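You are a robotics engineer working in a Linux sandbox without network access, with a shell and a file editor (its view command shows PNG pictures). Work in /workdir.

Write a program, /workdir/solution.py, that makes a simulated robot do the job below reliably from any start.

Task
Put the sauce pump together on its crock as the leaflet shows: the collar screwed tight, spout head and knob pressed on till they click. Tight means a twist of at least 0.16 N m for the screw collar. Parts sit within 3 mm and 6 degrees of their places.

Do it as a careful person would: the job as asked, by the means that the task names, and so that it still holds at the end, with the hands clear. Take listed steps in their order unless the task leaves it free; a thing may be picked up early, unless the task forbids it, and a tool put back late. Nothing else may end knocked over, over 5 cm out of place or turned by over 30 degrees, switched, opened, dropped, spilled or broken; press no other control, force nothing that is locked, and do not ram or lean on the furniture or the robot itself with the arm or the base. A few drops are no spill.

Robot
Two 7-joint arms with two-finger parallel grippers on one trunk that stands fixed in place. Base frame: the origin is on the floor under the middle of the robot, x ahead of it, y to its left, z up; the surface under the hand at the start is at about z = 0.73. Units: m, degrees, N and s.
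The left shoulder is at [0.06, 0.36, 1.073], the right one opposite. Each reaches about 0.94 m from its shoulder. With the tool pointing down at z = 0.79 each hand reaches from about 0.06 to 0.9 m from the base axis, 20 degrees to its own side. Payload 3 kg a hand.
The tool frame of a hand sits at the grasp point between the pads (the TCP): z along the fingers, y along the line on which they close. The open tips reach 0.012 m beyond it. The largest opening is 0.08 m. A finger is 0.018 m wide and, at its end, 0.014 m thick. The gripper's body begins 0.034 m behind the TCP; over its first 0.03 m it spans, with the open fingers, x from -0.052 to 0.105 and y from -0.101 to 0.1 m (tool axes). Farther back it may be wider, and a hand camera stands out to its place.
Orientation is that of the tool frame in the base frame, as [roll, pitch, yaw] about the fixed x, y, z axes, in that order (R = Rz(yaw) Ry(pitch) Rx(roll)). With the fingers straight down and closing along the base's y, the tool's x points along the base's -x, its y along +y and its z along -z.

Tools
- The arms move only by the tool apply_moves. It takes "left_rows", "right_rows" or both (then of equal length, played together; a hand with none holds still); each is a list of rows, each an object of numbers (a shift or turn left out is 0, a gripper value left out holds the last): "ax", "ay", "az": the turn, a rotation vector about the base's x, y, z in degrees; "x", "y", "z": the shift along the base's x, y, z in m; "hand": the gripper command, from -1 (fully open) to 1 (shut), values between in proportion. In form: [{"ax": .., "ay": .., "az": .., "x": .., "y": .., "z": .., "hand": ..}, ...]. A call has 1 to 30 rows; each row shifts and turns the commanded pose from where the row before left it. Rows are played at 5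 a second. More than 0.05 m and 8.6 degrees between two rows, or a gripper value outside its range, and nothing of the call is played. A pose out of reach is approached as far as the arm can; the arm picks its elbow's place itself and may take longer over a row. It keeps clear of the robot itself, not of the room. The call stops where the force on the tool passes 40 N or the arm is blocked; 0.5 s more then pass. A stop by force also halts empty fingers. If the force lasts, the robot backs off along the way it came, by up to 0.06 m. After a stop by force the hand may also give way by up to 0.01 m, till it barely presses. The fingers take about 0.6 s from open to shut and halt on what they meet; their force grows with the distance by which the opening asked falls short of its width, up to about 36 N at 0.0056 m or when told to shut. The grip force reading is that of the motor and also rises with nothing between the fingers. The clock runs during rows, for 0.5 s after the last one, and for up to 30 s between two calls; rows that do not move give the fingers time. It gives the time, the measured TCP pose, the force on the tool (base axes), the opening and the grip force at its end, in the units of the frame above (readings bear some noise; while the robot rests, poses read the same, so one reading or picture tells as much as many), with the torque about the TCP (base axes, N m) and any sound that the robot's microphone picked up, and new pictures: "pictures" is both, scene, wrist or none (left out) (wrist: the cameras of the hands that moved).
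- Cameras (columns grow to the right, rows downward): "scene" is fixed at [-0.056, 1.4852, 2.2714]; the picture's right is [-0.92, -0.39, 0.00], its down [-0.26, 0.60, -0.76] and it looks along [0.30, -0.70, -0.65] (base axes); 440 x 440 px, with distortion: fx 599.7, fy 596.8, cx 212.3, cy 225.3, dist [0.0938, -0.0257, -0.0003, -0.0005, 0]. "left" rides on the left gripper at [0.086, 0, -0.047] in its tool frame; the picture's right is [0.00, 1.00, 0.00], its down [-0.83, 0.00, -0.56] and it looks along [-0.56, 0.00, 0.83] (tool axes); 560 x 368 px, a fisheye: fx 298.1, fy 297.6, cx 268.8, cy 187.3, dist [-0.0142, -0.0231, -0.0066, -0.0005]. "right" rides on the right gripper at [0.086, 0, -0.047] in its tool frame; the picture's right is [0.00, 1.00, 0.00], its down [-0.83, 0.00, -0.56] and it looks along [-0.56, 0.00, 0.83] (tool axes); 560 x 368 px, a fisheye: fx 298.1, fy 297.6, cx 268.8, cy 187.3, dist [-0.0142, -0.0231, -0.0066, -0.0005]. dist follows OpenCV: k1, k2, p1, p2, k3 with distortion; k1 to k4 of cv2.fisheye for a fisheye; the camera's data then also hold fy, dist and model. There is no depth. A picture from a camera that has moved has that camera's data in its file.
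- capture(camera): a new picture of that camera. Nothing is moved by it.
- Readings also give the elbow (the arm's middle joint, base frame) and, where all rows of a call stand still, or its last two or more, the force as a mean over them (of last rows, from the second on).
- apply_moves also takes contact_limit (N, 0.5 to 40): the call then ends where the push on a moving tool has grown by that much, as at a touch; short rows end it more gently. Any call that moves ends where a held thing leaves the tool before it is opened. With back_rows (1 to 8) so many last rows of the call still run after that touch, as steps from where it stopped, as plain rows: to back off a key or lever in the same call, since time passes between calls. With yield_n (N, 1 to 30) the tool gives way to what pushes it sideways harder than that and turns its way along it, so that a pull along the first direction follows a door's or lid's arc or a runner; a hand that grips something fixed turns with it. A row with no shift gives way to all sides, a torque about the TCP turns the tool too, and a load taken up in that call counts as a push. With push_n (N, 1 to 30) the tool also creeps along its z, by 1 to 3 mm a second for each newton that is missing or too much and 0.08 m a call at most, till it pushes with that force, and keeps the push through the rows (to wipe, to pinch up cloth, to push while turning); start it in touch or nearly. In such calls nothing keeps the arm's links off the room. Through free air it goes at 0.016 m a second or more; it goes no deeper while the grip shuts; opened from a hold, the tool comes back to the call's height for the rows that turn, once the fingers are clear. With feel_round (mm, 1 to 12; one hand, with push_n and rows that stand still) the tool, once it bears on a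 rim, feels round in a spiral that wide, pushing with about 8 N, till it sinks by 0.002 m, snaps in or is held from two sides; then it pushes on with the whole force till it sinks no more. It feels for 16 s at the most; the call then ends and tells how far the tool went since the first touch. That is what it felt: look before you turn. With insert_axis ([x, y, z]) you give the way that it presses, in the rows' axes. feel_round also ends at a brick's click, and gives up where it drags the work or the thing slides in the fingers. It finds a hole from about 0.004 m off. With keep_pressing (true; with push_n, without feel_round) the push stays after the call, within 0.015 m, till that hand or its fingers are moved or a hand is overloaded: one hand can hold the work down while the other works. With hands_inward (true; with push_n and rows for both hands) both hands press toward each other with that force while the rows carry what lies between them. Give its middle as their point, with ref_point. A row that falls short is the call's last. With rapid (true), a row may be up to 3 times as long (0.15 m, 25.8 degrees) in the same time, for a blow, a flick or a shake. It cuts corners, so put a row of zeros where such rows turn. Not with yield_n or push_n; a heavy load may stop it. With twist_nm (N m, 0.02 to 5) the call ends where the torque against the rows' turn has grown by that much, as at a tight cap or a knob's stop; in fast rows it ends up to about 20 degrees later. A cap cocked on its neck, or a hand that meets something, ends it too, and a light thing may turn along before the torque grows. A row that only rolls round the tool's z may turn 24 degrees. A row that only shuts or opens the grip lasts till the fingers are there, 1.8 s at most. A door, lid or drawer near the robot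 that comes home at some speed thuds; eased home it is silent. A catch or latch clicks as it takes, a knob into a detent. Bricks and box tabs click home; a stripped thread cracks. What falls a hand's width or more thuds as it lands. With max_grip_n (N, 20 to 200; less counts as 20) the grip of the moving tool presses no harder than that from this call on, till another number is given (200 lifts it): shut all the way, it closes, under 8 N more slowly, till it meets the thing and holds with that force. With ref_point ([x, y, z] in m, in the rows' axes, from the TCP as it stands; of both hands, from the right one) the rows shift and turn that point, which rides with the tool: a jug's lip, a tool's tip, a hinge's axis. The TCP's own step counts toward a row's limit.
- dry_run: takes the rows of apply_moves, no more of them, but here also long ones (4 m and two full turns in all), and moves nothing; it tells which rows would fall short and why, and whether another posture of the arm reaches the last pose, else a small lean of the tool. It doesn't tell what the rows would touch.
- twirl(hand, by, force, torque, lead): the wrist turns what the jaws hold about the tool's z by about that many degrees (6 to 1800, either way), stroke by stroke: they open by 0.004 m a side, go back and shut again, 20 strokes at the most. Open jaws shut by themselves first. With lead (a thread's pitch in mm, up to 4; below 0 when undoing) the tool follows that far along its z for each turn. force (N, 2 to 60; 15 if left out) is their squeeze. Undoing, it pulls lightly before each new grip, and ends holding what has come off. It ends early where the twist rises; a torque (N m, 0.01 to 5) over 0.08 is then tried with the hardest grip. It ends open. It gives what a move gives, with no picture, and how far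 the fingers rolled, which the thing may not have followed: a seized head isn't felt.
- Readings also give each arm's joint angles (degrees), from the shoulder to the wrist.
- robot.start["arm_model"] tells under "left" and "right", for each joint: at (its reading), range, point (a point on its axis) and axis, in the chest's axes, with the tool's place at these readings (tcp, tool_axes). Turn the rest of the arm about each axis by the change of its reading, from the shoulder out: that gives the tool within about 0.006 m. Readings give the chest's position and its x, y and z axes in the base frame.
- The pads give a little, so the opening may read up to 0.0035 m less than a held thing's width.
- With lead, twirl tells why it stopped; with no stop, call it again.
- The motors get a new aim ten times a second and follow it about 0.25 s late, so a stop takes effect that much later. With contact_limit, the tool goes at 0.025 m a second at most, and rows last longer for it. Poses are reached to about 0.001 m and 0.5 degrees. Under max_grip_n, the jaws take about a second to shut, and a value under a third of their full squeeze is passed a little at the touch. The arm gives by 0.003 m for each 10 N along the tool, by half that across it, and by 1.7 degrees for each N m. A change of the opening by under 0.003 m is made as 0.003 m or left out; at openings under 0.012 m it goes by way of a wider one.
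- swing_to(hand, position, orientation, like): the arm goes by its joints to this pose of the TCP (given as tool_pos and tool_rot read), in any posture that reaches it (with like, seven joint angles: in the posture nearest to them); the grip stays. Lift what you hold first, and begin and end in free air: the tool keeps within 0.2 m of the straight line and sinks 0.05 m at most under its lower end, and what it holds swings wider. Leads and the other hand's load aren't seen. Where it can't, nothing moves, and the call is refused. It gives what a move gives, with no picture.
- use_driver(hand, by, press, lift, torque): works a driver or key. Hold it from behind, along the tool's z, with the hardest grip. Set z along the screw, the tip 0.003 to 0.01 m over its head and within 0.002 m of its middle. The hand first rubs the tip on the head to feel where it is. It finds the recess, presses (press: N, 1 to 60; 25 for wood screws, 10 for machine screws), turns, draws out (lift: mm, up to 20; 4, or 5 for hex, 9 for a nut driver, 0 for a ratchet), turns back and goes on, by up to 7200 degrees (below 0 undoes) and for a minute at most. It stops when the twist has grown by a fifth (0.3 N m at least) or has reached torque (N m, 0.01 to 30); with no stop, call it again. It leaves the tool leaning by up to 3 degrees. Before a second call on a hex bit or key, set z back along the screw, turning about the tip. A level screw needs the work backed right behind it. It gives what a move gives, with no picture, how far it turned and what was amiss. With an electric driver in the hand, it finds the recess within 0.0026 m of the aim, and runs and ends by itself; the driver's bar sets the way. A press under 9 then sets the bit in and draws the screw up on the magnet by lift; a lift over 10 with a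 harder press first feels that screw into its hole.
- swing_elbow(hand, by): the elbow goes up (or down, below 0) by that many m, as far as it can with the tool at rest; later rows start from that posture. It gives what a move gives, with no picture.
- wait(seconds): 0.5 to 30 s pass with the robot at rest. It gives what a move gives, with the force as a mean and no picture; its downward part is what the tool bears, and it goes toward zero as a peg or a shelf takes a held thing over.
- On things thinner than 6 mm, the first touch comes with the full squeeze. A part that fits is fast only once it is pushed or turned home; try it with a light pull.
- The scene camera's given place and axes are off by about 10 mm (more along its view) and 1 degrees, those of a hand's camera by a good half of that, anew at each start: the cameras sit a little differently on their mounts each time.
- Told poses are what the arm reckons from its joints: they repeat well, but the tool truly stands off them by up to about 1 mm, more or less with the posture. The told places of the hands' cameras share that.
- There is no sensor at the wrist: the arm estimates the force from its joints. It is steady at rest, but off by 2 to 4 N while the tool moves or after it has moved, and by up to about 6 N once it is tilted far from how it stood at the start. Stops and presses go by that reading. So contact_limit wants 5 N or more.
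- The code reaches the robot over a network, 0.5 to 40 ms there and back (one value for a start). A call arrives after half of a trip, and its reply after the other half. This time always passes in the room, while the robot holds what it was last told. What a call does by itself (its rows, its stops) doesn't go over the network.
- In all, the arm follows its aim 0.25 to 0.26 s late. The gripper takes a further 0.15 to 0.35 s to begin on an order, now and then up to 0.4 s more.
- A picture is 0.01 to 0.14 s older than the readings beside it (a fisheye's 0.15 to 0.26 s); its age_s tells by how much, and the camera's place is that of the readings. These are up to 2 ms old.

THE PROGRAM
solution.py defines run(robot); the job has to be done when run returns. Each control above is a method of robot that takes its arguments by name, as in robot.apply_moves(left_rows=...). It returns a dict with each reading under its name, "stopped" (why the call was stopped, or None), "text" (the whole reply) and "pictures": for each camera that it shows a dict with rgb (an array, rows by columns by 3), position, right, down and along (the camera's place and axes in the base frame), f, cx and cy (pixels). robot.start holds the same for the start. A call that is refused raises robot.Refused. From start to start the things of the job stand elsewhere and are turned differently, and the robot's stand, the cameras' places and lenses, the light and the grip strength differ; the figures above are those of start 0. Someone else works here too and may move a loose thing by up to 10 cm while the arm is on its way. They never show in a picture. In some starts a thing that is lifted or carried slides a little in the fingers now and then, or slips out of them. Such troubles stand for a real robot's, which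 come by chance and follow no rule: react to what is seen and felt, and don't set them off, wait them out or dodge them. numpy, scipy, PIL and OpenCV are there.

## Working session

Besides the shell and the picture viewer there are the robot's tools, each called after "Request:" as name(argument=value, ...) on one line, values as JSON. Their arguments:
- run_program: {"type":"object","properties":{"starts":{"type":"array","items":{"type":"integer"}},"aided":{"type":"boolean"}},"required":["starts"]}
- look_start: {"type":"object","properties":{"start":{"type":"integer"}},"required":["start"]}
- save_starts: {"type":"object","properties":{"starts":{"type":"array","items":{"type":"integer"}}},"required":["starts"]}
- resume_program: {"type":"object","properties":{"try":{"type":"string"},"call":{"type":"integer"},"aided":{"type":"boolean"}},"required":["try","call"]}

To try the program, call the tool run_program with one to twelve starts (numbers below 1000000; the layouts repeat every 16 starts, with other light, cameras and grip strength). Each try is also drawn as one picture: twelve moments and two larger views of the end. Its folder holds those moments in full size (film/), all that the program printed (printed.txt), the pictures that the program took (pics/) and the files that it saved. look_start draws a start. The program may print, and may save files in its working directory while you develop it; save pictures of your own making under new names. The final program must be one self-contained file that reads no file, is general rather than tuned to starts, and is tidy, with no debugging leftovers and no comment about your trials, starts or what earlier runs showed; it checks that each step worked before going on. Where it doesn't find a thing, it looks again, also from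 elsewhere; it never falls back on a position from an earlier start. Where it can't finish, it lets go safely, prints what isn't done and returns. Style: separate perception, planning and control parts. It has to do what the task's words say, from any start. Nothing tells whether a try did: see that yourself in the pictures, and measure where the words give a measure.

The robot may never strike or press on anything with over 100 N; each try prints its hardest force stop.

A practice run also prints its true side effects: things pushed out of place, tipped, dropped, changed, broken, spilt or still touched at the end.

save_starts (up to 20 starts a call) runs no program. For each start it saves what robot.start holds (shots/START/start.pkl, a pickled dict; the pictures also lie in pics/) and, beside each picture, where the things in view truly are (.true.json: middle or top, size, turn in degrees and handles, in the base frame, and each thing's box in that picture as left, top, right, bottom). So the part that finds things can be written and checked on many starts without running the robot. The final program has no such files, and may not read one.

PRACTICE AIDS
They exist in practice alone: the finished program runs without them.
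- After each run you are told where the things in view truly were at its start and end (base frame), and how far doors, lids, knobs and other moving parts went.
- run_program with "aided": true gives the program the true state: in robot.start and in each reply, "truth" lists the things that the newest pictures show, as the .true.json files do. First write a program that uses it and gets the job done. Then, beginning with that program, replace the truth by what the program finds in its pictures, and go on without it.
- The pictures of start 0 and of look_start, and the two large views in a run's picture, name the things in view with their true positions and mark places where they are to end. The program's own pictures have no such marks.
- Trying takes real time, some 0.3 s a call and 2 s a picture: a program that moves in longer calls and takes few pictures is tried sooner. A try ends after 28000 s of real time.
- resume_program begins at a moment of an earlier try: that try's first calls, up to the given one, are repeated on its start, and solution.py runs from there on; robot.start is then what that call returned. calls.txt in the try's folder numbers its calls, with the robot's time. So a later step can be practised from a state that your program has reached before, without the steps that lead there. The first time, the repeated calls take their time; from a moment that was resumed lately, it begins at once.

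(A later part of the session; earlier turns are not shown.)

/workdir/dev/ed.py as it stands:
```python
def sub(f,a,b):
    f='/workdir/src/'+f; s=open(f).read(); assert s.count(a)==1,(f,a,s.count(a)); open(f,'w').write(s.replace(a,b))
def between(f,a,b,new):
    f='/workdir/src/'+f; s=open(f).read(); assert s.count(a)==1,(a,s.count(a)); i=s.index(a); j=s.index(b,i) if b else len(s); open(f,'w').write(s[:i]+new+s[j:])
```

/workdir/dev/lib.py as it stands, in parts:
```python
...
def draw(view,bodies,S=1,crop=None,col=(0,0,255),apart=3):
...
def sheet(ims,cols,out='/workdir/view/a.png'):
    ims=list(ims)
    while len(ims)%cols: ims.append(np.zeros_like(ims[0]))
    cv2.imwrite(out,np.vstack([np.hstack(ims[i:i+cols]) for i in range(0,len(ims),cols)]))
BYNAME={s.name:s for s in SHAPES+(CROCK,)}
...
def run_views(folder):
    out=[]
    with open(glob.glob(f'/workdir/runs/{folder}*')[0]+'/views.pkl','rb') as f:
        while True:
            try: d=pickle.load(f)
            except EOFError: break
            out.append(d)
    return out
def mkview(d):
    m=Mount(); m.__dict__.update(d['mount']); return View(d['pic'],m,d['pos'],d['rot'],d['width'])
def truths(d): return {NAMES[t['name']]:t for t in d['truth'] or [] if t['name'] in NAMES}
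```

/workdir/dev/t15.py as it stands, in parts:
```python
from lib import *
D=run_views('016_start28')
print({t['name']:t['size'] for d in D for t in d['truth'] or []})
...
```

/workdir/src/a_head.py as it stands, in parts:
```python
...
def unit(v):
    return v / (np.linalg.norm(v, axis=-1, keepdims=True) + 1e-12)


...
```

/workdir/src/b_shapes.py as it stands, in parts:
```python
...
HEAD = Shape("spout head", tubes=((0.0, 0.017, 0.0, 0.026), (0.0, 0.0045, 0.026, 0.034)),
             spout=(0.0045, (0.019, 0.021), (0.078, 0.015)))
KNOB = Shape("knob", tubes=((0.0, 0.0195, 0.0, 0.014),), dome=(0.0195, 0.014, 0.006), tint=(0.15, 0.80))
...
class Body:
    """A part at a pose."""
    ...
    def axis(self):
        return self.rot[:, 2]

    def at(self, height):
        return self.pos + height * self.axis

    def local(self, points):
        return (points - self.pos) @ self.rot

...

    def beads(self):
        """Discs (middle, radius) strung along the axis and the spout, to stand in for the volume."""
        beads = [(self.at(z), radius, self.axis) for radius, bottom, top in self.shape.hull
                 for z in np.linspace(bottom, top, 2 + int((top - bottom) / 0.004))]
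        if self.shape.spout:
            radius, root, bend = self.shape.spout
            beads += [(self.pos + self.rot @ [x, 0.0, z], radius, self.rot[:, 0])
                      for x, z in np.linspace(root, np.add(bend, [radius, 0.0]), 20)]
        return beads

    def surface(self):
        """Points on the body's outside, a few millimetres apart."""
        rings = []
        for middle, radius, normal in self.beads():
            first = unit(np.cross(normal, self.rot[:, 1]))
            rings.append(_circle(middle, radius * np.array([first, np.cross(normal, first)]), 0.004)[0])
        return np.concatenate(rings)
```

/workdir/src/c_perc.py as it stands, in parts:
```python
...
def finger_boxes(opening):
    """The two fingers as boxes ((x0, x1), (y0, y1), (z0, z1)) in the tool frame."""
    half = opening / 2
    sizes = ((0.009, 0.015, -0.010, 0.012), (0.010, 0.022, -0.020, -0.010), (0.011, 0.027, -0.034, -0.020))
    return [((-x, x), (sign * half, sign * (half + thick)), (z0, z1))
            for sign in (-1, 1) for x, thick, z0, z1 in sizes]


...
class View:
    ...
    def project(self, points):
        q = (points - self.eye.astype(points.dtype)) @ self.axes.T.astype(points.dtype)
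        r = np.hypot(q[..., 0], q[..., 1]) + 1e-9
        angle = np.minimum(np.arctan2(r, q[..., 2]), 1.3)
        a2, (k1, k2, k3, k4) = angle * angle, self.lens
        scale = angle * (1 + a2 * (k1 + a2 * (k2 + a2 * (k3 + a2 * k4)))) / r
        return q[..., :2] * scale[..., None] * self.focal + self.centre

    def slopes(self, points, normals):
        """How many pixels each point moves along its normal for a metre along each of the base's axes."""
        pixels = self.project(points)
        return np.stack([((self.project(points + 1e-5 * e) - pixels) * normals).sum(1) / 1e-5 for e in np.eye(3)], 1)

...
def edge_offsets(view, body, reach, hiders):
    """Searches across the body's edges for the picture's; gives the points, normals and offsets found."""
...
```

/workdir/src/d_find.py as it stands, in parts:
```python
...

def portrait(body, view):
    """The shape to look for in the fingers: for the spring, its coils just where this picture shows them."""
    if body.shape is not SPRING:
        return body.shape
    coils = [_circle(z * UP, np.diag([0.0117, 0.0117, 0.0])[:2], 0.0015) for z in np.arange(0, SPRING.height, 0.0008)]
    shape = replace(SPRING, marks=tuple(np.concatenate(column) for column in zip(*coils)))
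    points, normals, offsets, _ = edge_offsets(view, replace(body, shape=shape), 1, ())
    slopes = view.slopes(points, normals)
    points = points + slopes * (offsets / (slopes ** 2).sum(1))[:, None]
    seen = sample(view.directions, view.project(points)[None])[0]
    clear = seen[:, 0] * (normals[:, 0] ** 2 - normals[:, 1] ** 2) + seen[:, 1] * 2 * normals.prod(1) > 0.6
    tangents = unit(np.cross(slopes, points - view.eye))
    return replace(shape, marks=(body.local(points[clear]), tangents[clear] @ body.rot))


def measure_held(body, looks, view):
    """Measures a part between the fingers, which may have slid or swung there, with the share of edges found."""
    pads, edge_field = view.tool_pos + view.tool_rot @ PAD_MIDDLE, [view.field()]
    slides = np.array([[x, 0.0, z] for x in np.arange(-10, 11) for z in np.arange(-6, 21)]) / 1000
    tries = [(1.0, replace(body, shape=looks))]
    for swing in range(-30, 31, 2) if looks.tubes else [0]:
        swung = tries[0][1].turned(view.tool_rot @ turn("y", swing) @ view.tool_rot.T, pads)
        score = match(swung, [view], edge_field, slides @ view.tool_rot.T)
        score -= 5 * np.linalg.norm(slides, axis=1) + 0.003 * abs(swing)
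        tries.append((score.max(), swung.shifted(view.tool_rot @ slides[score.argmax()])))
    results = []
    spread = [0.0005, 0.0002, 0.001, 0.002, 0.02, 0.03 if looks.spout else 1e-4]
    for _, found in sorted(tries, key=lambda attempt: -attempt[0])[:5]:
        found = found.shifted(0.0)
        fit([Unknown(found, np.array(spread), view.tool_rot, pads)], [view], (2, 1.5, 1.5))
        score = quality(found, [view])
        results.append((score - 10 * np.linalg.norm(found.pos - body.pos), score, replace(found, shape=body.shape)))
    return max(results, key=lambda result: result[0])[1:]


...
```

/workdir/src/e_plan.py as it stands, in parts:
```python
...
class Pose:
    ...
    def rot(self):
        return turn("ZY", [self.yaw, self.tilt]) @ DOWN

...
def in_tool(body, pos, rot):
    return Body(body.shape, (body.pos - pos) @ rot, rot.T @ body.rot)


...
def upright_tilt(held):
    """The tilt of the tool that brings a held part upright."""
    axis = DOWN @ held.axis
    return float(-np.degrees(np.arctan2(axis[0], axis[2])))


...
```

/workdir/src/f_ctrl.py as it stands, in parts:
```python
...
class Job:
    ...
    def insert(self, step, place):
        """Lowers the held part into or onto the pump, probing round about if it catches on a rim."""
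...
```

```bash
cd /workdir; grep -v MOVED runs/017_start28/printed.txt | sed -n '18,200p' | cut -c1-150 | grep -v "stand \|both "
```

```text
TAKE lid left -37 0 4 None
  grip 0.0394 [-0.4 -0.  -0.4]
     held 0.63 d [-0.  -0.1  0.2] swing -1.5 nominal lid err [ 0.4 -0.5  0.7]  TILT 1 #41
   pump 0.78 crock err [ 0.5 -0.5 -0.5]  #41
     held 0.67 d [-0.2  0.   0.3] swing -1.3 nominal lid err [0.1 0.2 0.5]  #43
   pump 0.73 crock err [ 0.7 -0.7 -0.5]  #43
  aim [-0.   0.3 11.2]
  short -0.2 [-1.3  0.7  3.1] False
  released False
   pump 0.77 lid err [-0.  -0.5  0. ]  #51
  seated 0.63
TAKE barrel left -33 -5 8 None
  grip 0.0304 [ 0.1 -0.7  0.8]
     held 0.68 d [-1.3  0.1  3.6] swing -1.6 nominal barrel err [ 0.  -0.1  0.2]  #73
     ADOPTED barrel err [ 2.2 -2.7 -3.3]  #73
   pump 0.77 lid err [ 0.5 -0.5  0. ]  #73
     held 0.67 d [ 0.4 -0.1  0.1] swing -0.1 nominal barrel err [ 3.  -2.7 -2. ]  TILT 2 #75
   pump 0.78 lid err [ 0.1 -0.3  0. ]  #75
  aim [ -0.    0.3 114.5]
  short -1.6 [ 2.  -2.4  1.3] False
  released False
   pump 0.68 barrel err [ 1.1 -1.2  0. ]  #84
  seated 0.61
TAKE ball left -86 0 0 None
  grip 0.0164 [-0.4  0.  -0.2]
     held 0.50 d [-0.   0.  -1.1] swing -0.0 nominal ball err [ 0.2  0.1 -0.4]  TILT 1 #108
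   pump 0.72 barrel err [ 0.5 -0.   0. ]  #108
     held 0.52 d [ 0.  0. -1.] swing 0.0 nominal ball err [ 1.  -0.2 -0.7]  #110
   pump 0.68 barrel err [0.6 0.1 0. ]  #110
  aim [0.2 0.1 2.3]
  short -0.4 [ 0.8  0.8 -1.7] False
   >> call 114 t=222.3 heard: thud
  released True
   pump 0.70 barrel err [0.4 0.3 0. ]  #118
  seated 0.7
TAKE spring right 55 0 9 None
  grip 0.0242 [0.2 0.4 0.2]
     held 0.67 d [-0.1 -0.1  0.2] swing 0.0 nominal spring err [0.5 1.1 0.6]  #137
   pump 0.73 barrel err [0.7 1.2 0. ]  #137
     held 0.66 d [-0.1 -0.1  0.2] swing -0.0 nominal spring err [-0.   0.8  0.7]  TILT 1 #139
   pump 0.71 barrel err [0.7 1.2 0. ]  #139
  aim [-0.4  0.4 42.6]
  short -1.0 [-0.1 -0.1 -1. ] False
  released False
   pump 0.70 barrel err [0.5 0.7 0. ]  #148
  seated 0.69
TAKE plunger left -69 0 4 None
  grip 0.0113 [-0.2  0.2 -0.3]
     held 0.75 d [ 0.2  0.2 -0.9] swing -0.9 nominal plunge err [ 0.7 -0.6  0.2]  #165
   pump 0.76 barrel err [ 0.9 -0.   0. ]  #165
     held 0.68 d [-0.   0.1 -0.9] swing 0.1 nominal plunge err [ 0.9 -0.1  0.2]  #167
   pump 0.77 barrel err [ 1.1 -0.7  0. ]  #167
  aim [ 0.4  0.2 48.1]
  short 0.3 [-0.2 -0.4  0.2] True
  released False
   pump 0.73 plunge err [ 0.5 -0.1  0. ]  #176
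  seated 0.67
TAKE collar left -54 0 0 None
  grip 0.0491 [0.5 0.3 0. ]
     held 0.61 d [ 1.9  0.1 -3.7] swing 1.5 nominal collar err [ 0.8 -0.8  0.4]  #200
     ADOPTED collar err [-0.6  1.1  4.1]  #200
   pump 0.75 plunge err [0.4 0.4 0. ]  #200
     held 0.66 d [-0.1 -0.1  1.1] swing 0.0 nominal collar err [-0.   0.8  4.5]  TILT 2 #202
   pump 0.76 plunge err [0.5 0.3 0. ]  #202
  aim [ 0.3  0.6 71.8]
  short 5.3 [ 0.3 -0.3  0.2] True
     held 0.61 d [1.7 0.1 0.9] swing -3.8 nominal collar err [-0.3  0.3  7.4]  TILT 5 #209
     ADOPTED collar err [-0.6  0.8  6.5]  TILT 5 #209
   pump 0.76 plunge err [ 0.8 -0.7  0. ]  #209
  aim [ 0.4 -0.  71.9]
  short 3.9 [ 0.   0.5 -0.9] True
     held 0.64 d [ 0.9  0.  -0.1] swing -2.0 nominal collar err [-0.4  0.5  4.9]  TILT 4 #216
     ADOPTED collar err [-0.6  0.7  4.9]  TILT 4 #216
   pump 0.73 plunge err [ 0.6 -1.1  0. ]  #216
  aim [-0.2  0.5 71. ]
  short 3.6 [-1.   1.  -1.6] True
     held 0.66 d [ 1.6 -0.1 -0.2] swing -2.5 nominal collar err [-0.3 -0.   4.3]  TILT 3 #223
     ADOPTED collar err [-0.8  0.6  4.4]  TILT 3 #223
   pump 0.72 plunge err [ 0.8 -0.5  0. ]  #223
  aim [-0.2  0.1 71.6]
  short 2.4 [-1.  -0.2 -0.5] True
  released False
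   pump 0.71 collar err [ 0.  -0.3  0. ]  #232
  seated 0.64
  collar at 8.7
   pump 0.77 collar err [-0.3  0.3 -0.3]  #242
  stroke 0.8826 0.8827 0.0488 -1 0 12 22 29 13 13 6 9 16 19 17 8 14 18 23
  collar at 6.4
   pump 0.75 collar err [-0.3  0.3 -0.6]  #271
  stroke 0.8838 0.8829 0.0488 5 2 -2 0 -2 2 2 3 -1 7 19 12 10 17 24 26
  collar at 4.2
   pump 0.74 collar err [ 0.7  1.1 -0.8]  #299
  stroke 0.8843 0.8827 0.0484 6 1 5 8 6 5 4 -2 9 13 13 20 9 13 9 11
  collar at 1.8
   pump 0.74 collar err [ 0.4  0.6 -1.2]  #327
  stroke 0.8842 0.8827 0.0484 -4 1 1 7 0 16 24 8 10 6 4 0 14 22 21 17
  collar at -0.5
   pump 0.72 collar err [ 0.1  0.4 -1.5]  #355
  stroke 0.8838 0.8827 0.0484 12 7 -1 1 11 18 12 34 28 27 45
   pump 0.71 collar err [ 0.1  1.3 -0.5]  #380
  label -129.0 0.81 -129.0
   pump 0.69 collar err [ 1.4  1.1 -0.5]  #382
  label -129.5 1.44 -129.0
TAKE spout head left 11 0 7 None
  grip 0.0331 [ 0.5  0.1 -0.9]
     held 0.45 d [-4.6  0.3  3.8] swing -2.3 nominal spout  err [ 0.5 -0.2  0.1] spin 1.1 #399
     ADOPTED spout  err [ 4.9  2.7 -3.7] spin 0.9 #399
   pump 0.76 collar err [ 1.   0.1 -0.5]  #399
     held 0.69 d [-2.8  0.1  3.9] swing -3.5 nominal spout  err [ 5.   3.3 -0.6] spin 1.5 TILT 2 #401
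     ADOPTED spout  err [ 8.3  5.4 -4.4] spin 0.7 TILT 2 #401
   pump 0.71 collar err [ 0.8  0.1 -0.5]  #401
  aim [ 0.1  0.  12.4]
  short -0.7 [-0.5  0.8  6.2] False
  snap False 0.01800000000000001 0.0114 [-6.8 -1.6 17.8]
Setback: the spout head didn't click
   TRUTH crock [0.662, 0.138, 0.782] -> [0.668, 0.138, 0.782] tilt 0 yaw -39.0
   TRUTH lid [0.655, 0.295, 0.744] -> [0.669, 0.139, 0.842] tilt 0 yaw 47.0
   TRUTH barrel [0.767, 0.016, 0.794] -> [0.668, 0.139, 0.809] tilt 0 yaw -169.0
   TRUTH ball [0.51, 0.055, 0.739] -> [0.668, 0.139, 0.758] tilt 162 yaw 24.0
   TRUTH spring [0.743, -0.051, 0.76] -> [0.668, 0.139, 0.8] tilt 0 yaw 178.0
   TRUTH plunger [0.627, -0.085, 0.774] -> [0.669, 0.14, 0.874] tilt 2 yaw -153.0
   TRUTH collar [0.659, -0.011, 0.747] -> [0.669, 0.139, 0.859] tilt 0 yaw -78.0
   TRUTH spout head [0.51, 0.131, 0.747] -> [0.645, 0.111, 0.905] tilt 47 yaw -44.0
     held 0.48 d [-18.2   0.1  -1.9] swing 31.7 nominal spout  err [ 4.3  0.9 44.2] spin 5.0 TILT 47 #428
     ADOPTED spout  err [ 8.3 -7.2 47.8] spin 8.4 TILT 47 #428
   >> call 429 t=685.6 left hand out of reach, approached as far as the arm can: row 9 (row 9: the arm is stretched; short by 0.009 m and 2.0 degrees)
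   >> call 430 t=686.4 left hand out of reach, approached as far as the arm can: row 1 (row 1: the arm is stretched; short by 0.012 m and 2.0 degrees)
   >> call 431 t=687.2 left hand out of reach, approached as far as the arm can: row 1 (row 1: the arm is stretched; short by 0.012 m and 2.0 degrees)
Not done: the left arm doesn't reach [ 0.674 -0.048  0.786]
```

```bash
cd /workdir; grep -v "MOVED tier\|MOVED leaf" runs/017_start24/printed.txt | sed -n '18,150p' | cut -c1-150 | grep -v "stand \|both "
```

```text
TAKE lid left -50 0 4 None
   MOVED crock lid [0.728, 0.134, 0.744] -> [0.665, 0.098, 0.744] yaw 148.0 143.0 call 31
Setback: the lid isn't where it was
   TRUTH lid [0.728, 0.134, 0.744] -> [0.665, 0.098, 0.744] tilt 0 yaw 143.0
cands collar [0.78, 0.35, 0.31]
cands knob [0.8, 0.28, 0.25]
cands barrel [0.6, 0.29, 0.19]
cands lid [0.79, 0.63, 0.42]
cands spout head [0.61, 0.33, 0.0]
cands plunger [0.65, 0.32, 0.24]
cands spring [0.49, 0.32, 0.26]
cands ball [0.64, 0.42, 0.0]
   survey crock err [-0.2  0.2 -0.2]  #64
   survey collar err [-0.7  0.1 -0. ]  #64
   survey knob err [-0.4  0.7  0.1]  #64
   survey barrel err [ 0.1  0.5 -0. ]  #64
   survey lid err [-0.9  0.1  0.3]  #64
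   survey spout  err [ 0.4 -0.   0.1] spin -1.4 #64
   survey plunge err [-0.  -0.2  0.2]  #64
   survey spring err [ 0.1  0.5 -0.1]  #64
   survey ball err [ 0.2 -0.   0. ]  #64
TAKE lid left -108 0 4 None
  grip 0.0391 [ 0.1 -0.8 -0.2]
     held 0.65 d [ 0.3 -0.3 -0.3] swing 0.1 nominal lid err [ 0.2 -0.   0.8]  #78
   pump 0.73 crock err [-0.4  0.6 -0.2]  #78
     held 0.63 d [-0.  -0.1 -0.5] swing 2.3 nominal lid err [-0.   0.6  0.3]  #80
     ADOPTED lid err [-0.3  1.   0.8]  #80
   pump 0.76 crock err [ 0.   0.3 -0.2]  #80
  aim [ 0.   0.2 11.8]
  short 0.5 [-0.4  0.  -1.9] True
  released False
   pump 0.73 lid err [0.1 0.1 0. ]  #88
  seated 0.6
TAKE barrel right 48 0 5 None
  grip 0.0309 [ 0.2 -0.1  0.3]
   >> call 111 t=267.9 stopped in row 4 (right hand): the held thing left the tool; the commanded pose is now the measured one
Setback: the barrel slipped out of the fingers
   MOVED pump barrel [0.796, -0.146, 0.795] -> [0.792, -0.139, 0.794] yaw 135.0 134.0 call 112
   TRUTH lid [0.728, 0.134, 0.744] -> [0.656, -0.032, 0.842] tilt 0 yaw -172.0
   TRUTH barrel [0.79, -0.137, 0.794] -> [0.792, -0.139, 0.794] tilt 0 yaw 134.0
cands collar [0.79, 0.36, 0.3]
cands knob [0.8, 0.27, 0.26]
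cands barrel [0.61, 0.29, 0.21]
cands spout head [0.63, 0.0]
cands plunger [0.67, 0.33, 0.22]
cands spring [0.49, 0.31, 0.27]
cands ball [0.65, 0.44, 0.0]
   survey crock err [ 0.2 -0.2 -0.2]  #139
   survey lid err [ 0.4 -0.2  0. ]  #139
   survey collar err [-0.7  0.2  0. ]  #139
   survey knob err [-0.4  0.4  0. ]  #139
   survey barrel err [ 0.9 -0.2 -0.1]  #139
   survey spout  err [ 0.3 -0.3  0.1] spin -1.0 #139
   survey plunge err [-0.  -0.1  0.2]  #139
   survey spring err [ 0.   0.  -0.1]  #139
   survey ball err [ 0.  -0.2  0. ]  #139
TAKE barrel right 48 0 2 None
  grip 0.0309 [-0.6  0.7  0.2]
     held 0.71 d [ 0.7 -0.6 -1.6] swing -0.3 nominal barrel err [-0.1  0.7  0. ]  #153
   pump 0.82 lid err [ 0.8 -0.2  0. ]  #153
     held 0.66 d [ 0.2 -0.6  0.1] swing 0.1 nominal barrel err [0.4 0.8 0.1]  #155
   pump 0.79 lid err [0.9 0.1 0. ]  #155
  aim [1.000e-01 0.000e+00 1.147e+02]
  short -0.2 [-1.3  0.2  3.4] False
  released False
   pump 0.74 barrel err [1.  0.5 0. ]  #164
  seated 0.7
TAKE ball right 62 0 0 None
  grip 0.0163 [-0.4 -0.7 -0.3]
     held 0.51 d [-1.   0.   0.1] swing -0.0 nominal ball err [0.4 0.3 0.6]  TILT 1 #188
   pump 0.73 barrel err [0.8 0.6 0. ]  #188
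     held 0.37 d [-0.1  0.  -0.6] swing 0.0 nominal ball err [0.2 0.8 0.5]  TILT 1 #190
   pump 0.72 barrel err [0.7 0.4 0. ]  #190
  aim [-0.3  0.1  1. ]
  short 0.2 [-1.   1.  -0.4] False
   >> call 194 t=439.0 heard: thud
  released True
   pump 0.73 barrel err [0.5 0.2 0. ]  #198
  seated 0.73
TAKE spring right 75 0 0 None
  grip 0.0248 [ 0.2 -0.2 -0.9]
     held 0.64 d [ 0.2 -0.  -0.4] swing -0.0 nominal spring err [-0.3  0.4 -0.2]  #214
   pump 0.79 barrel err [0.8 0.4 0. ]  #214
     held 0.62 d [ 0.5  0.  -0.1] swing -0.2 nominal spring err [0.6 0.5 0.4]  #216
   pump 0.76 barrel err [0.7 0.4 0. ]  #216
  aim [ 0.3  0.  42. ]
  short 0.1 [ 0.3  0.5 -0.2] False
  released False
   pump 0.75 barrel err [0.6 0.2 0. ]  #225
  seated 0.74
TAKE plunger right 42 0 1 None
  grip 0.0116 [ 0.7 -0.3  0. ]
     held 0.74 d [-0.3  0.4 -0.7] swing 0.2 nominal plunge err [-0.1  0.1 -0.1]  #241
   pump 0.74 barrel err [0.5 0.5 0. ]  #241
     held 0.66 d [-1.7  0.3  0.1] swing 1.6 nominal plunge err [ 0.9  0.1 -0.1]  #243
     ADOPTED plunge err [ 0.9  0.6 -0.2]  #243
   pump 0.75 barrel err [1.  0.4 0. ]  #243
  aim [ 0.7  0.1 48.3]
  short -0.1 [-0.9  1.3  3.9] False
  released False
   pump 0.68 plunge err [0.5 0.6 0. ]  #252
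  seated 0.65
TAKE collar right 72 0 0 None
  grip 0.0496 [0.  0.5 0.3]
     held 0.67 d [-0.  -0.   1.7] swing -3.3 nominal collar err [1.1 1.  0.3]  #276
     ADOPTED collar err [ 1.6  1.9 -1.4]  #276
   pump 0.75 plunge err [0.9 1.2 0. ]  #276
     held 0.68 d [-0.  -0.1 -0.5] swing 0.3 nominal collar err [1.3 1.4 0.6]  TILT 3 #278
   pump 0.73 plunge err [0.9 1.1 0. ]  #278
  aim [-0.4 -0.1 70.8]
```

```bash
cd /workdir; grep -v "MOVED tier\|MOVED leaf" runs/017_start24/printed.txt | sed -n '151,215p' | cut -c1-150 | grep -v "stand \|both " | head -48; cd dev; cat > t18.py <<'EOF'
from lib import *
ims=[]
for run,calls in (('017_start28',(73,200,399,401,165,41)),('017_start24',(276,535))):
  D=run_views(run); cur=None
  for d in D:
    if not d['held']: cur=None; continue
    sh=BYNAME[d['held'][0]]
    if cur!=sh: cur=sh; H=Body(sh,*d['held'][1:])
    if d['call'] in calls:
        v=mkview(d); b=Body(sh,d['pos']+d['rot']@H.pos,d['rot']@H.rot); ims.append(draw(v,[b],2,(160,80,400,368),apart=5))
sheet(ims,4)
EOF
python t18.py
```

```text
  short -0.4 [0.6 1.4 4.4] False
  released False
   pump 0.76 collar err [ 0.3 -0.5  0. ]  #287
  seated 0.68
  collar at 7.9
   pump 0.79 collar err [-0.2 -0.6 -1.1]  #298
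  stroke 0.8837 0.8836 0.0496 -6 13 8 20 -3 2 -3 1 10 5 2 18 13 -1 4 20
  collar at 6.1
   pump 0.81 collar err [-0.8  0.5 -0.9]  #327
  stroke 0.8835 0.8836 0.0493 14 7 -4 11 1 9 7 0 14 13 4 16 16 -4 11 -13
  collar at 3.6
   pump 0.80 collar err [-0.9  0.4 -1.4]  #355
  stroke 0.8846 0.8836 0.0486 -5 -2 -6 -12 -21 5 -1 -12 1 1 20 4 19 6 10 -1
  collar at 1.0
   pump 0.80 collar err [-0.3 -0.1 -2. ]  #383
  stroke 0.8838 0.8836 0.0483 8 9 -7 3 9 -5 13 9 -6 14 20 20 8 7 2 7
  collar at -2.6
   pump 0.74 collar err [-0.4  0.5 -3.6]  #411
  stroke 0.8835 0.8836 0.0486 5 18 12 7 11 14 29 24 23 27 58
   pump 0.69 collar err [ 1.4 -0.3 -2.6]  #436
  label 121.5 0.61 122.0
   pump 0.72 collar err [-0.1 -0.7 -2.6]  #438
  label 121.5 1.26 122.0
TAKE spout head right 59 0 6 None
  grip 0.0333 [-0.  -0.2  0.6]
     held 0.66 d [-0.6  0.   0.1] swing -1.9 nominal spout  err [-0.3  0.8  0.6] spin 0.5 #455
   pump 0.76 collar err [-0.4  0.6 -2.6]  #455
     held 0.61 d [-3.8 -0.   2.4] swing -0.1 nominal spout  err [-0.1  0.1 -0.4] spin -0.4 #457
     ADOPTED spout  err [-2.5  3.2 -2.8] spin -0.4 #457
   pump 0.75 collar err [-0.4  0.9 -2.6]  #457
  aim [ 0.5 -0.7 12. ]
  short 4.1 [-0.6  1.  -0.2] True
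     held 0.66 d [ 0.1 -0.   0.1] swing -0.1 nominal spout  err [-2.5  2.9 -2.1] spin -0.4 #463
     ADOPTED spout  err [-2.5  2.9 -2.2] spin -0.4 #463
   pump 0.77 collar err [-0.4  0.7 -2.6]  #463
  aim [-0.2  0.2 12.1]
  short 4.3 [-1.3  0.9  0.3] True
     held 0.65 d [ 0.6 -0.1  0. ] swing -2.1 nominal spout  err [-2.8  3.3 -2. ] spin -0.4 #469
     ADOPTED spout  err [-2.7  3.4 -2. ] spin -0.9 #469
   pump 0.76 collar err [-0.3  0.8 -2.6]  #469
  aim [ 0.2 -0.2 11.3]
  short 4.0 [-0.8  1.4  0.5] True
     held 0.60 d [-0.1  0.1 -0.3] swing 0.0 nominal spout  err [-2.   3.2 -2.1] spin -0.3 TILT 2 #475
     ADOPTED spout  err [-2.1  3.2 -1.8] spin 0.1 TILT 2 #475
   pump 0.75 collar err [-0.7  1.  -2.6]  #475
  aim [-0.   0.3 12. ]
  short 4.4 [-0.4  1.1  0.2] True
     held 0.63 d [ 1.  -0.  -0.9] swing 0.0 nominal spout  err [-3.3  2.8 -1.7] spin -0.4 TILT 2 #481
```

View /workdir/view/a.png

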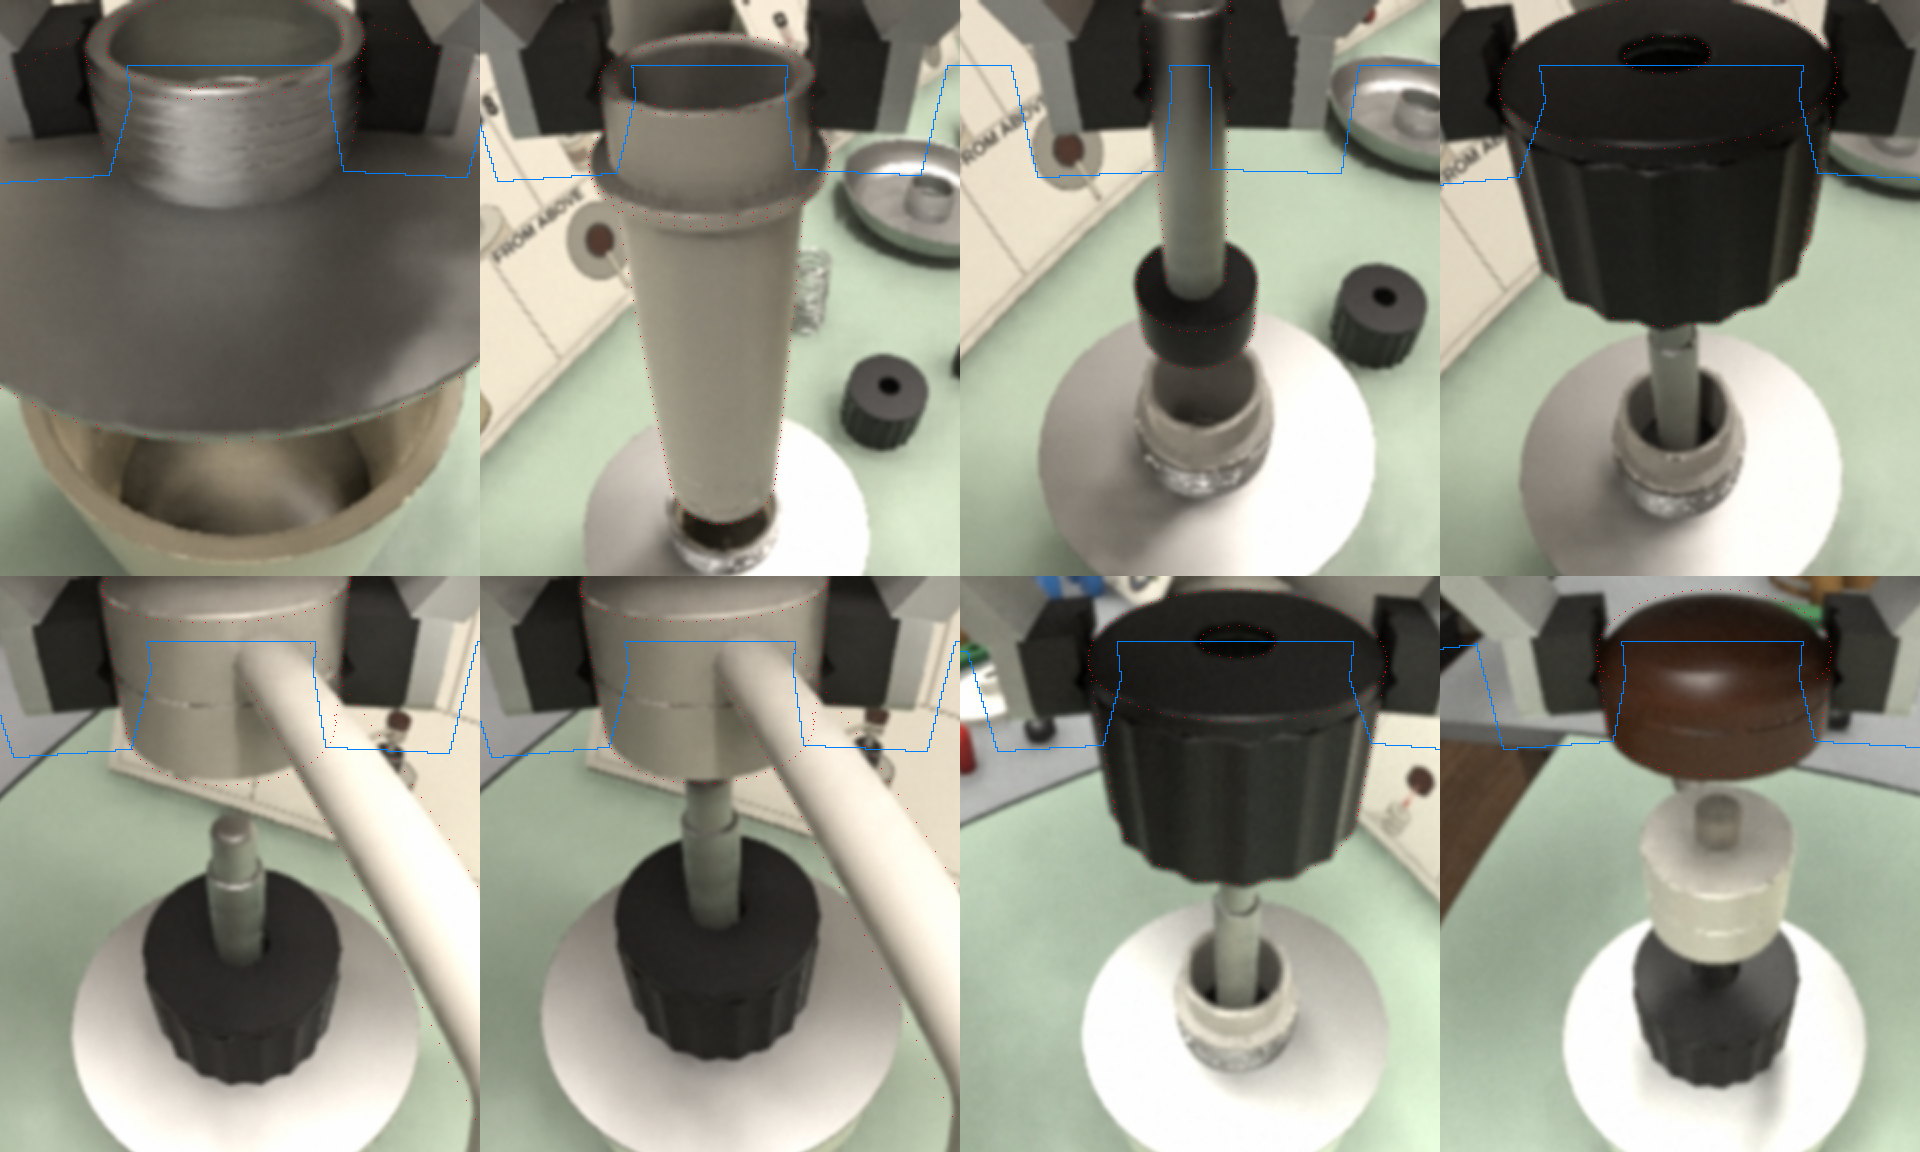

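```bash
cd /workdir/dev; python - <<'EOF'
from ed import *
between('b_shapes.py','    def beads(self):','    def surface','''    def cylinders(self):
        """Cylinders (start, end, radius) that together enclose the body."""
        pieces = [(self.at(bottom), self.at(top), radius) for radius, bottom, top in self.shape.hull]
        if self.shape.spout:
            radius, root, bend = self.shape.spout
            ends = [self.pos + self.rot @ [x, 0.0, z] for x, z in (root, np.add(bend, [radius, 0.0]))]
            pieces.append((*ends, radius))
        return pieces

    def contains(self, points, margin):
        inside = np.zeros(points.shape[:-1], bool)
        for start, end, radius in self.cylinders():
            length, offsets = np.linalg.norm(end - start), points - (start + end) / 2
            along = offsets @ (end - start) / length
            inside |= (np.abs(along) < length / 2 + margin) & ((offsets ** 2).sum(-1) - along ** 2 < (radius + margin) ** 2)
        return inside

    def beads(self):
        """Discs (middle, radius, normal) strung along the axis and the spout, to stand in for the volume."""
        return [(middle, radius, unit(end - start)) for start, end, radius in self.cylinders()
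                for middle in np.linspace(start, end, 2 + int(np.linalg.norm(end - start) / 0.004))]

''')
sub('c_perc.py','''    def slopes(self''','''    def rays(self, pixels):
        flat = cv2.fisheye.undistortPoints(((pixels - self.centre) / self.focal)[None], np.eye(3), np.array(self.lens))[0]
        return unit(np.insert(flat, 2, 1.0, axis=1)) @ self.axes

    def unmasked(self):
        """The same view with the fingers' surroundings left in."""
        view = copy.copy(self)
        view.usable = np.pad(np.ones_like(self.usable)[2:-2, 2:-2], 2)
        return view

    def slopes(self''')
between('d_find.py','def portrait','def measure_held','''def portrait(body, view):
    """The held part's edges just where this picture shows them, laid onto its surface."""
    view = view.unmasked()
    area = np.zeros_like(view.usable)
    cv2.fillConvexPoly(area, cv2.convexHull(np.round(view.project(body.surface())).astype(np.int32)), 1)
    grey = view.tone.mean(2)
    gx, gy = ((cv2.Scharr(grey, -1, *order) * 10).astype(np.int16) for order in ((1, 0), (0, 1)))
    ridges = cv2.Canny(gx, gy, 200 * view.faint, 200 * view.faint, L2gradient=True) > 0
    rows, columns = np.nonzero(ridges & (cv2.dilate(area, np.ones((7, 7))) * view.usable > 0))
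    rays = view.rays(np.stack([columns, rows], 1).astype(float))
    steps = view.eye + np.arange(0.04, 0.23, 0.001)[:, None, None] * rays
    hits, near = body.contains(steps, 0.0006), (steps - view.tool_pos) @ view.tool_rot
    fingers = np.any([np.all((near > np.min(box, 1) - 0.0005) & (near < np.max(box, 1) + 0.0005), -1)
                      for box in finger_boxes(view.opening + 0.003)], 0)
    first = (hits | fingers).argmax(0), np.arange(len(rays))
    angle = np.arctan2(*view.directions[rows, columns].T[::-1]) / 2
    tangents = np.stack([-np.sin(angle), np.cos(angle)], 1) @ view.axes[:2]
    marks = body.local(steps[first][hits[first]]), (tangents @ body.rot)[hits[first]]
    points, normals, offsets, _ = edge_offsets(view, replace(body, shape=replace(body.shape, marks=marks)), 1, ())
    slopes = view.slopes(points, normals)
    points = points + slopes * (offsets / (slopes ** 2).sum(1))[:, None]
    return replace(body.shape, marks=(body.local(points), unit(np.cross(slopes, points - view.eye)) @ body.rot))


''')
sub('d_find.py','''    pads, edge_field = view.tool_pos''','''    view = view.unmasked()
    pads, edge_field = view.tool_pos''')
EOF
cat > t16.py <<'EOF'
from lib import *
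ims=[]; E=[]
for run in ('016_start28','017_start28','017_start24'):
  D=run_views(run); cur=None
  for d in D:
    if not d['held']: cur=None; continue
    v=mkview(d); T=truths(d); sh=BYNAME[d['held'][0]]
    if cur!=sh:
        cur=sh; H=Body(sh,*d['held'][1:]); b=Body(sh,d['pos']+d['rot']@H.pos,d['rot']@H.rot); L=portrait(b,v); print(sh.name,len(L.marks[0]))
        t0=(np.array(T[sh]['centre'])-d['pos'])@d['rot']; last=H; n=0
        if run=='017_start28' or sh is KNOB: ims.append(draw(v,[replace(b,shape=L)],2,(160,80,400,368)))
        continue
    n+=1
    if n>3: continue
    b=Body(sh,d['pos']+d['rot']@last.pos,d['rot']@last.rot); t=time.time()
    s,m=measure_held(b,L,v); h=in_tool(m,d['pos'],d['rot']); mid=np.array([0.0325*(sh is HEAD),0,sh.height/2])
    print(' ',d['call'],f"{s:.2f}",'bottom',((h.pos-H.pos)*1e3).round(1),'mid',((h.pos+h.rot@mid-H.pos-H.rot@mid)*1e3).round(1),'true',(((np.array(T[sh]['centre'])-d['pos'])@d['rot']-t0)*1e3).round(1),'swing',round(upright_tilt(h)-upright_tilt(H),1),'tilt',np.degrees(np.arccos(m.axis[2])).round(1),'true',T[sh]['tilt'])
sheet(ims,4)
EOF
python t16.py
```

```text
lid 5307
  41 0.51 bottom [-0.3 -0.3 -0.2] mid [-0.2 -0.3 -0.2] true [ 0.1  0.3 -0.1] swing 0.1 tilt 0.2 true 0
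  43 0.52 bottom [-0.2 -0.2 -0.2] mid [-0.2 -0.2 -0.2] true [ 0.1  1.  -0.1] swing 0.1 tilt 0.2 true 0
barrel 2388
  65 0.52 bottom [ 0.4 -0.4  0. ] mid [ 0.3 -0.3  0. ] true [0.8 0.3 0.8] swing -0.0 tilt 0.4 true 0
  67 0.53 bottom [ 0.6 -0.   0.1] mid [0.5 0.  0.1] true [1.2 0.2 0.9] swing -0.0 tilt 0.3 true 0
ball 825
  92 0.49 bottom [-0.2  0.1 -0. ] mid [-0.1  0.1 -0. ] true [ 0.3 -0.3 -0.4] swing 0.7 tilt 0.4 true 1
  94 0.53 bottom [-0.4 -0.1 -0. ] mid [-0.3 -0.1 -0. ] true [-0.3 -0.5 -0.6] swing 0.5 tilt 0.6 true 0
spring 3537
  119 0.61 bottom [0.1 0.  0.2] mid [0.2 0.  0.2] true [ 0.7 -0.4 -0.2] swing 0.1 tilt 0.2 true 1
  121 0.64 bottom [-0.  -0.2 -0.3] mid [-0.  -0.2 -0.3] true [ 0.3 -0.3 -0.1] swing 0.0 tilt 2.7 true 3
  127 0.61 bottom [ 1. -0. -0.] mid [0.5 0.  0. ] true [ 0.6  0.1 -0.2] swing -1.0 tilt 7.2 true 7
lid 5207
  41 0.49 bottom [ 0.1 -0.3  0. ] mid [ 0.1 -0.3  0. ] true [ 0.4 -0.1 -0.2] swing 0.0 tilt 0.8 true 1
  43 0.51 bottom [ 0.  -0.1  0.1] mid [ 0.1 -0.1  0.1] true [-0.3 -0.2 -0.4] swing 0.1 tilt 0.2 true 0
barrel 2442
  73 0.49 bottom [-0.3 -0.3  0.2] mid [-0.2 -0.3  0.2] true [0.4 0.3 1.2] swing 0.2 tilt 0.4 true 0
  75 0.52 bottom [ 0.3 -0.3  0.2] mid [ 0.4 -0.3  0.2] true [ 0.9 -0.3  1.2] swing 0.1 tilt 1.7 true 2
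ball 881
  108 0.44 bottom [-0.2  0.4 -0.1] mid [-0.1  0.4 -0.1] true [-0.4 -0.4 -0.3] swing 0.5 tilt 0.9 true 1
  110 0.48 bottom [-0.2  0.2  0. ] mid [-0.1  0.2  0. ] true [ 0.4 -0.8 -0.6] swing 0.6 tilt 0.6 true 0
spring 3455
  137 0.67 bottom [-0.2 -0.3  0.3] mid [-0.2 -0.4  0.3] true [-0.4 -0.2  0.6] swing 0.0 tilt 0.2 true 0
  139 0.67 bottom [-0.2 -0.3  0.2] mid [-0.2 -0.3  0.2] true [-0.8 -0.6 -0.3] swing -0.1 tilt 0.4 true 1
plunger 1446
  165 0.67 bottom [-0.2 -0.  -0.2] mid [-0.2 -0.  -0.2] true [ 0.6 -0.3  0.2] swing 0.1 tilt 0.4 true 0
  167 0.64 bottom [-0.  -0.2 -0.4] mid [ 0.  -0.2 -0.4] true [ 0.3 -0.8  0.2] swing 0.1 tilt 0.2 true 0
collar 2690
  200 0.63 bottom [-0.   0.1  0. ] mid [-0.   0.1  0. ] true [0.6 0.1 0.4] swing 0.1 tilt 0.2 true 0
  202 0.64 bottom [0.3 0.  0.1] mid [0.3 0.1 0.1] true [ 1.1 -0.1  0.8] swing -0.1 tilt 1.8 true 2
  209 0.48 bottom [ 2.2  0.4 -0.1] mid [ 1.   0.3 -0.1] true [1.3 0.4 0.7] swing -3.9 tilt 5.4 true 5
spout head 3877
  399 0.54 bottom [0.2 0.1 0. ] mid [ 0.2  0.2 -0. ] true [ 0.4  0.  -1. ] swing -0.1 tilt 0.3 true 0
  401 0.56 bottom [ 0.6 -0.2  0. ] mid [ 0.6 -0.  -0.1] true [ 0.8 -0.2 -0.9] swing -0.2 tilt 1.9 true 2
  428 0.21 bottom [-3.5  0.1  0.9] mid [-0.4  0.1  8.5] true [-6.2 -1.6 15.7] swing 13.6 tilt 19.4 true 47
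lid 4352
  78 0.40 bottom [ 0.2 -0.1  0.5] mid [ 0.3 -0.1  0.5] true [ 0.1 -0.8 -0.2] swing 0.2 tilt 0.5 true 0
  80 0.43 bottom [0.1 0.1 0.2] mid [0.2 0.2 0.2] true [-0.5 -0.9  0.3] swing 0.4 tilt 0.7 true 0
barrel 2176
barrel 2168
  153 0.54 bottom [-0.   0.  -0.2] mid [ 0.1  0.1 -0.2] true [-0.  -0.2 -0. ] swing 0.1 tilt 0.4 true 0
  155 0.53 bottom [ 0.  -0.2  0.1] mid [ 0.2 -0.1  0.1] true [0.3 0.1 0.1] swing 0.1 tilt 0.1 true 0
ball 629
  188 0.54 bottom [-0.3 -0.1  0. ] mid [-0.3 -0.1  0. ] true [-0.6  0.1 -0.4] swing -0.1 tilt 0.4 true 1
  190 0.59 bottom [-0.2 -0.1 -0.1] mid [-0.3 -0.1 -0.1] true [-0.2 -0.3 -0.5] swing -0.1 tilt 0.1 true 1
spring 2656
  214 0.69 bottom [ 0.  -0.  -0.1] mid [-0.1 -0.  -0.1] true [ 0.2 -0.3 -0.2] swing -0.2 tilt 0.4 true 0
  216 0.68 bottom [0.2 0.1 0.3] mid [0.  0.  0.3] true [0.8 0.5 0.4] swing -0.4 tilt 0.2 true 0
plunger 1239
  241 0.70 bottom [ 0.1  0.1 -0.1] mid [-0.5  0.1 -0.1] true [-0.3  0.1 -0.1] swing -0.7 tilt 0.8 true 0
  243 0.67 bottom [-0.   0.  -0.2] mid [-0.   0.1 -0.2] true [ 0.1  1.  -0.1] swing -0.0 tilt 0.1 true 0
collar 3082
  276 0.51 bottom [0.1 0.1 0.1] mid [0.1 0.1 0.1] true [ 0.6 -0.2  0.3] swing 0.1 tilt 0.3 true 0
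  278 0.52 bottom [-0.   0.  -0.2] mid [ 0.  -0.  -0.2] true [-0.1 -0.2  0.3] swing 0.2 tilt 3.5 true 3
spout head 1410
  455 0.42 bottom [ 0.3 -0.2 -0.1] mid [ 0.5 -0.9 -0.3] true [ 0.7 -0.7  0.7] swing 0.2 tilt 0.4 true 0
  457 0.41 bottom [ 0.9 -0.1 -0.4] mid [ 0.9 -0.5 -0.2] true [-0.  -0.5  0.7] swing -0.3 tilt 0.1 true 0
  463 0.41 bottom [ 0.4 -0.2 -0.1] mid [ 0.6 -0.9 -0.4] true [-0.3 -0.7  0.4] swing 0.5 tilt 0.5 true 0
knob 2038
  535 0.35 bottom [ 0.2 -0.1  1.9] mid [ 0.1 -0.1  1.9] true [-0.3 -0.4  1.3] swing -0.3 tilt 0.6 true 0
  537 0.36 bottom [ 0.2 -0.1  1.8] mid [ 0.2 -0.1  1.8] true [-0.3  0.1  2. ] swing 0.2 tilt 0.3 true 0
```

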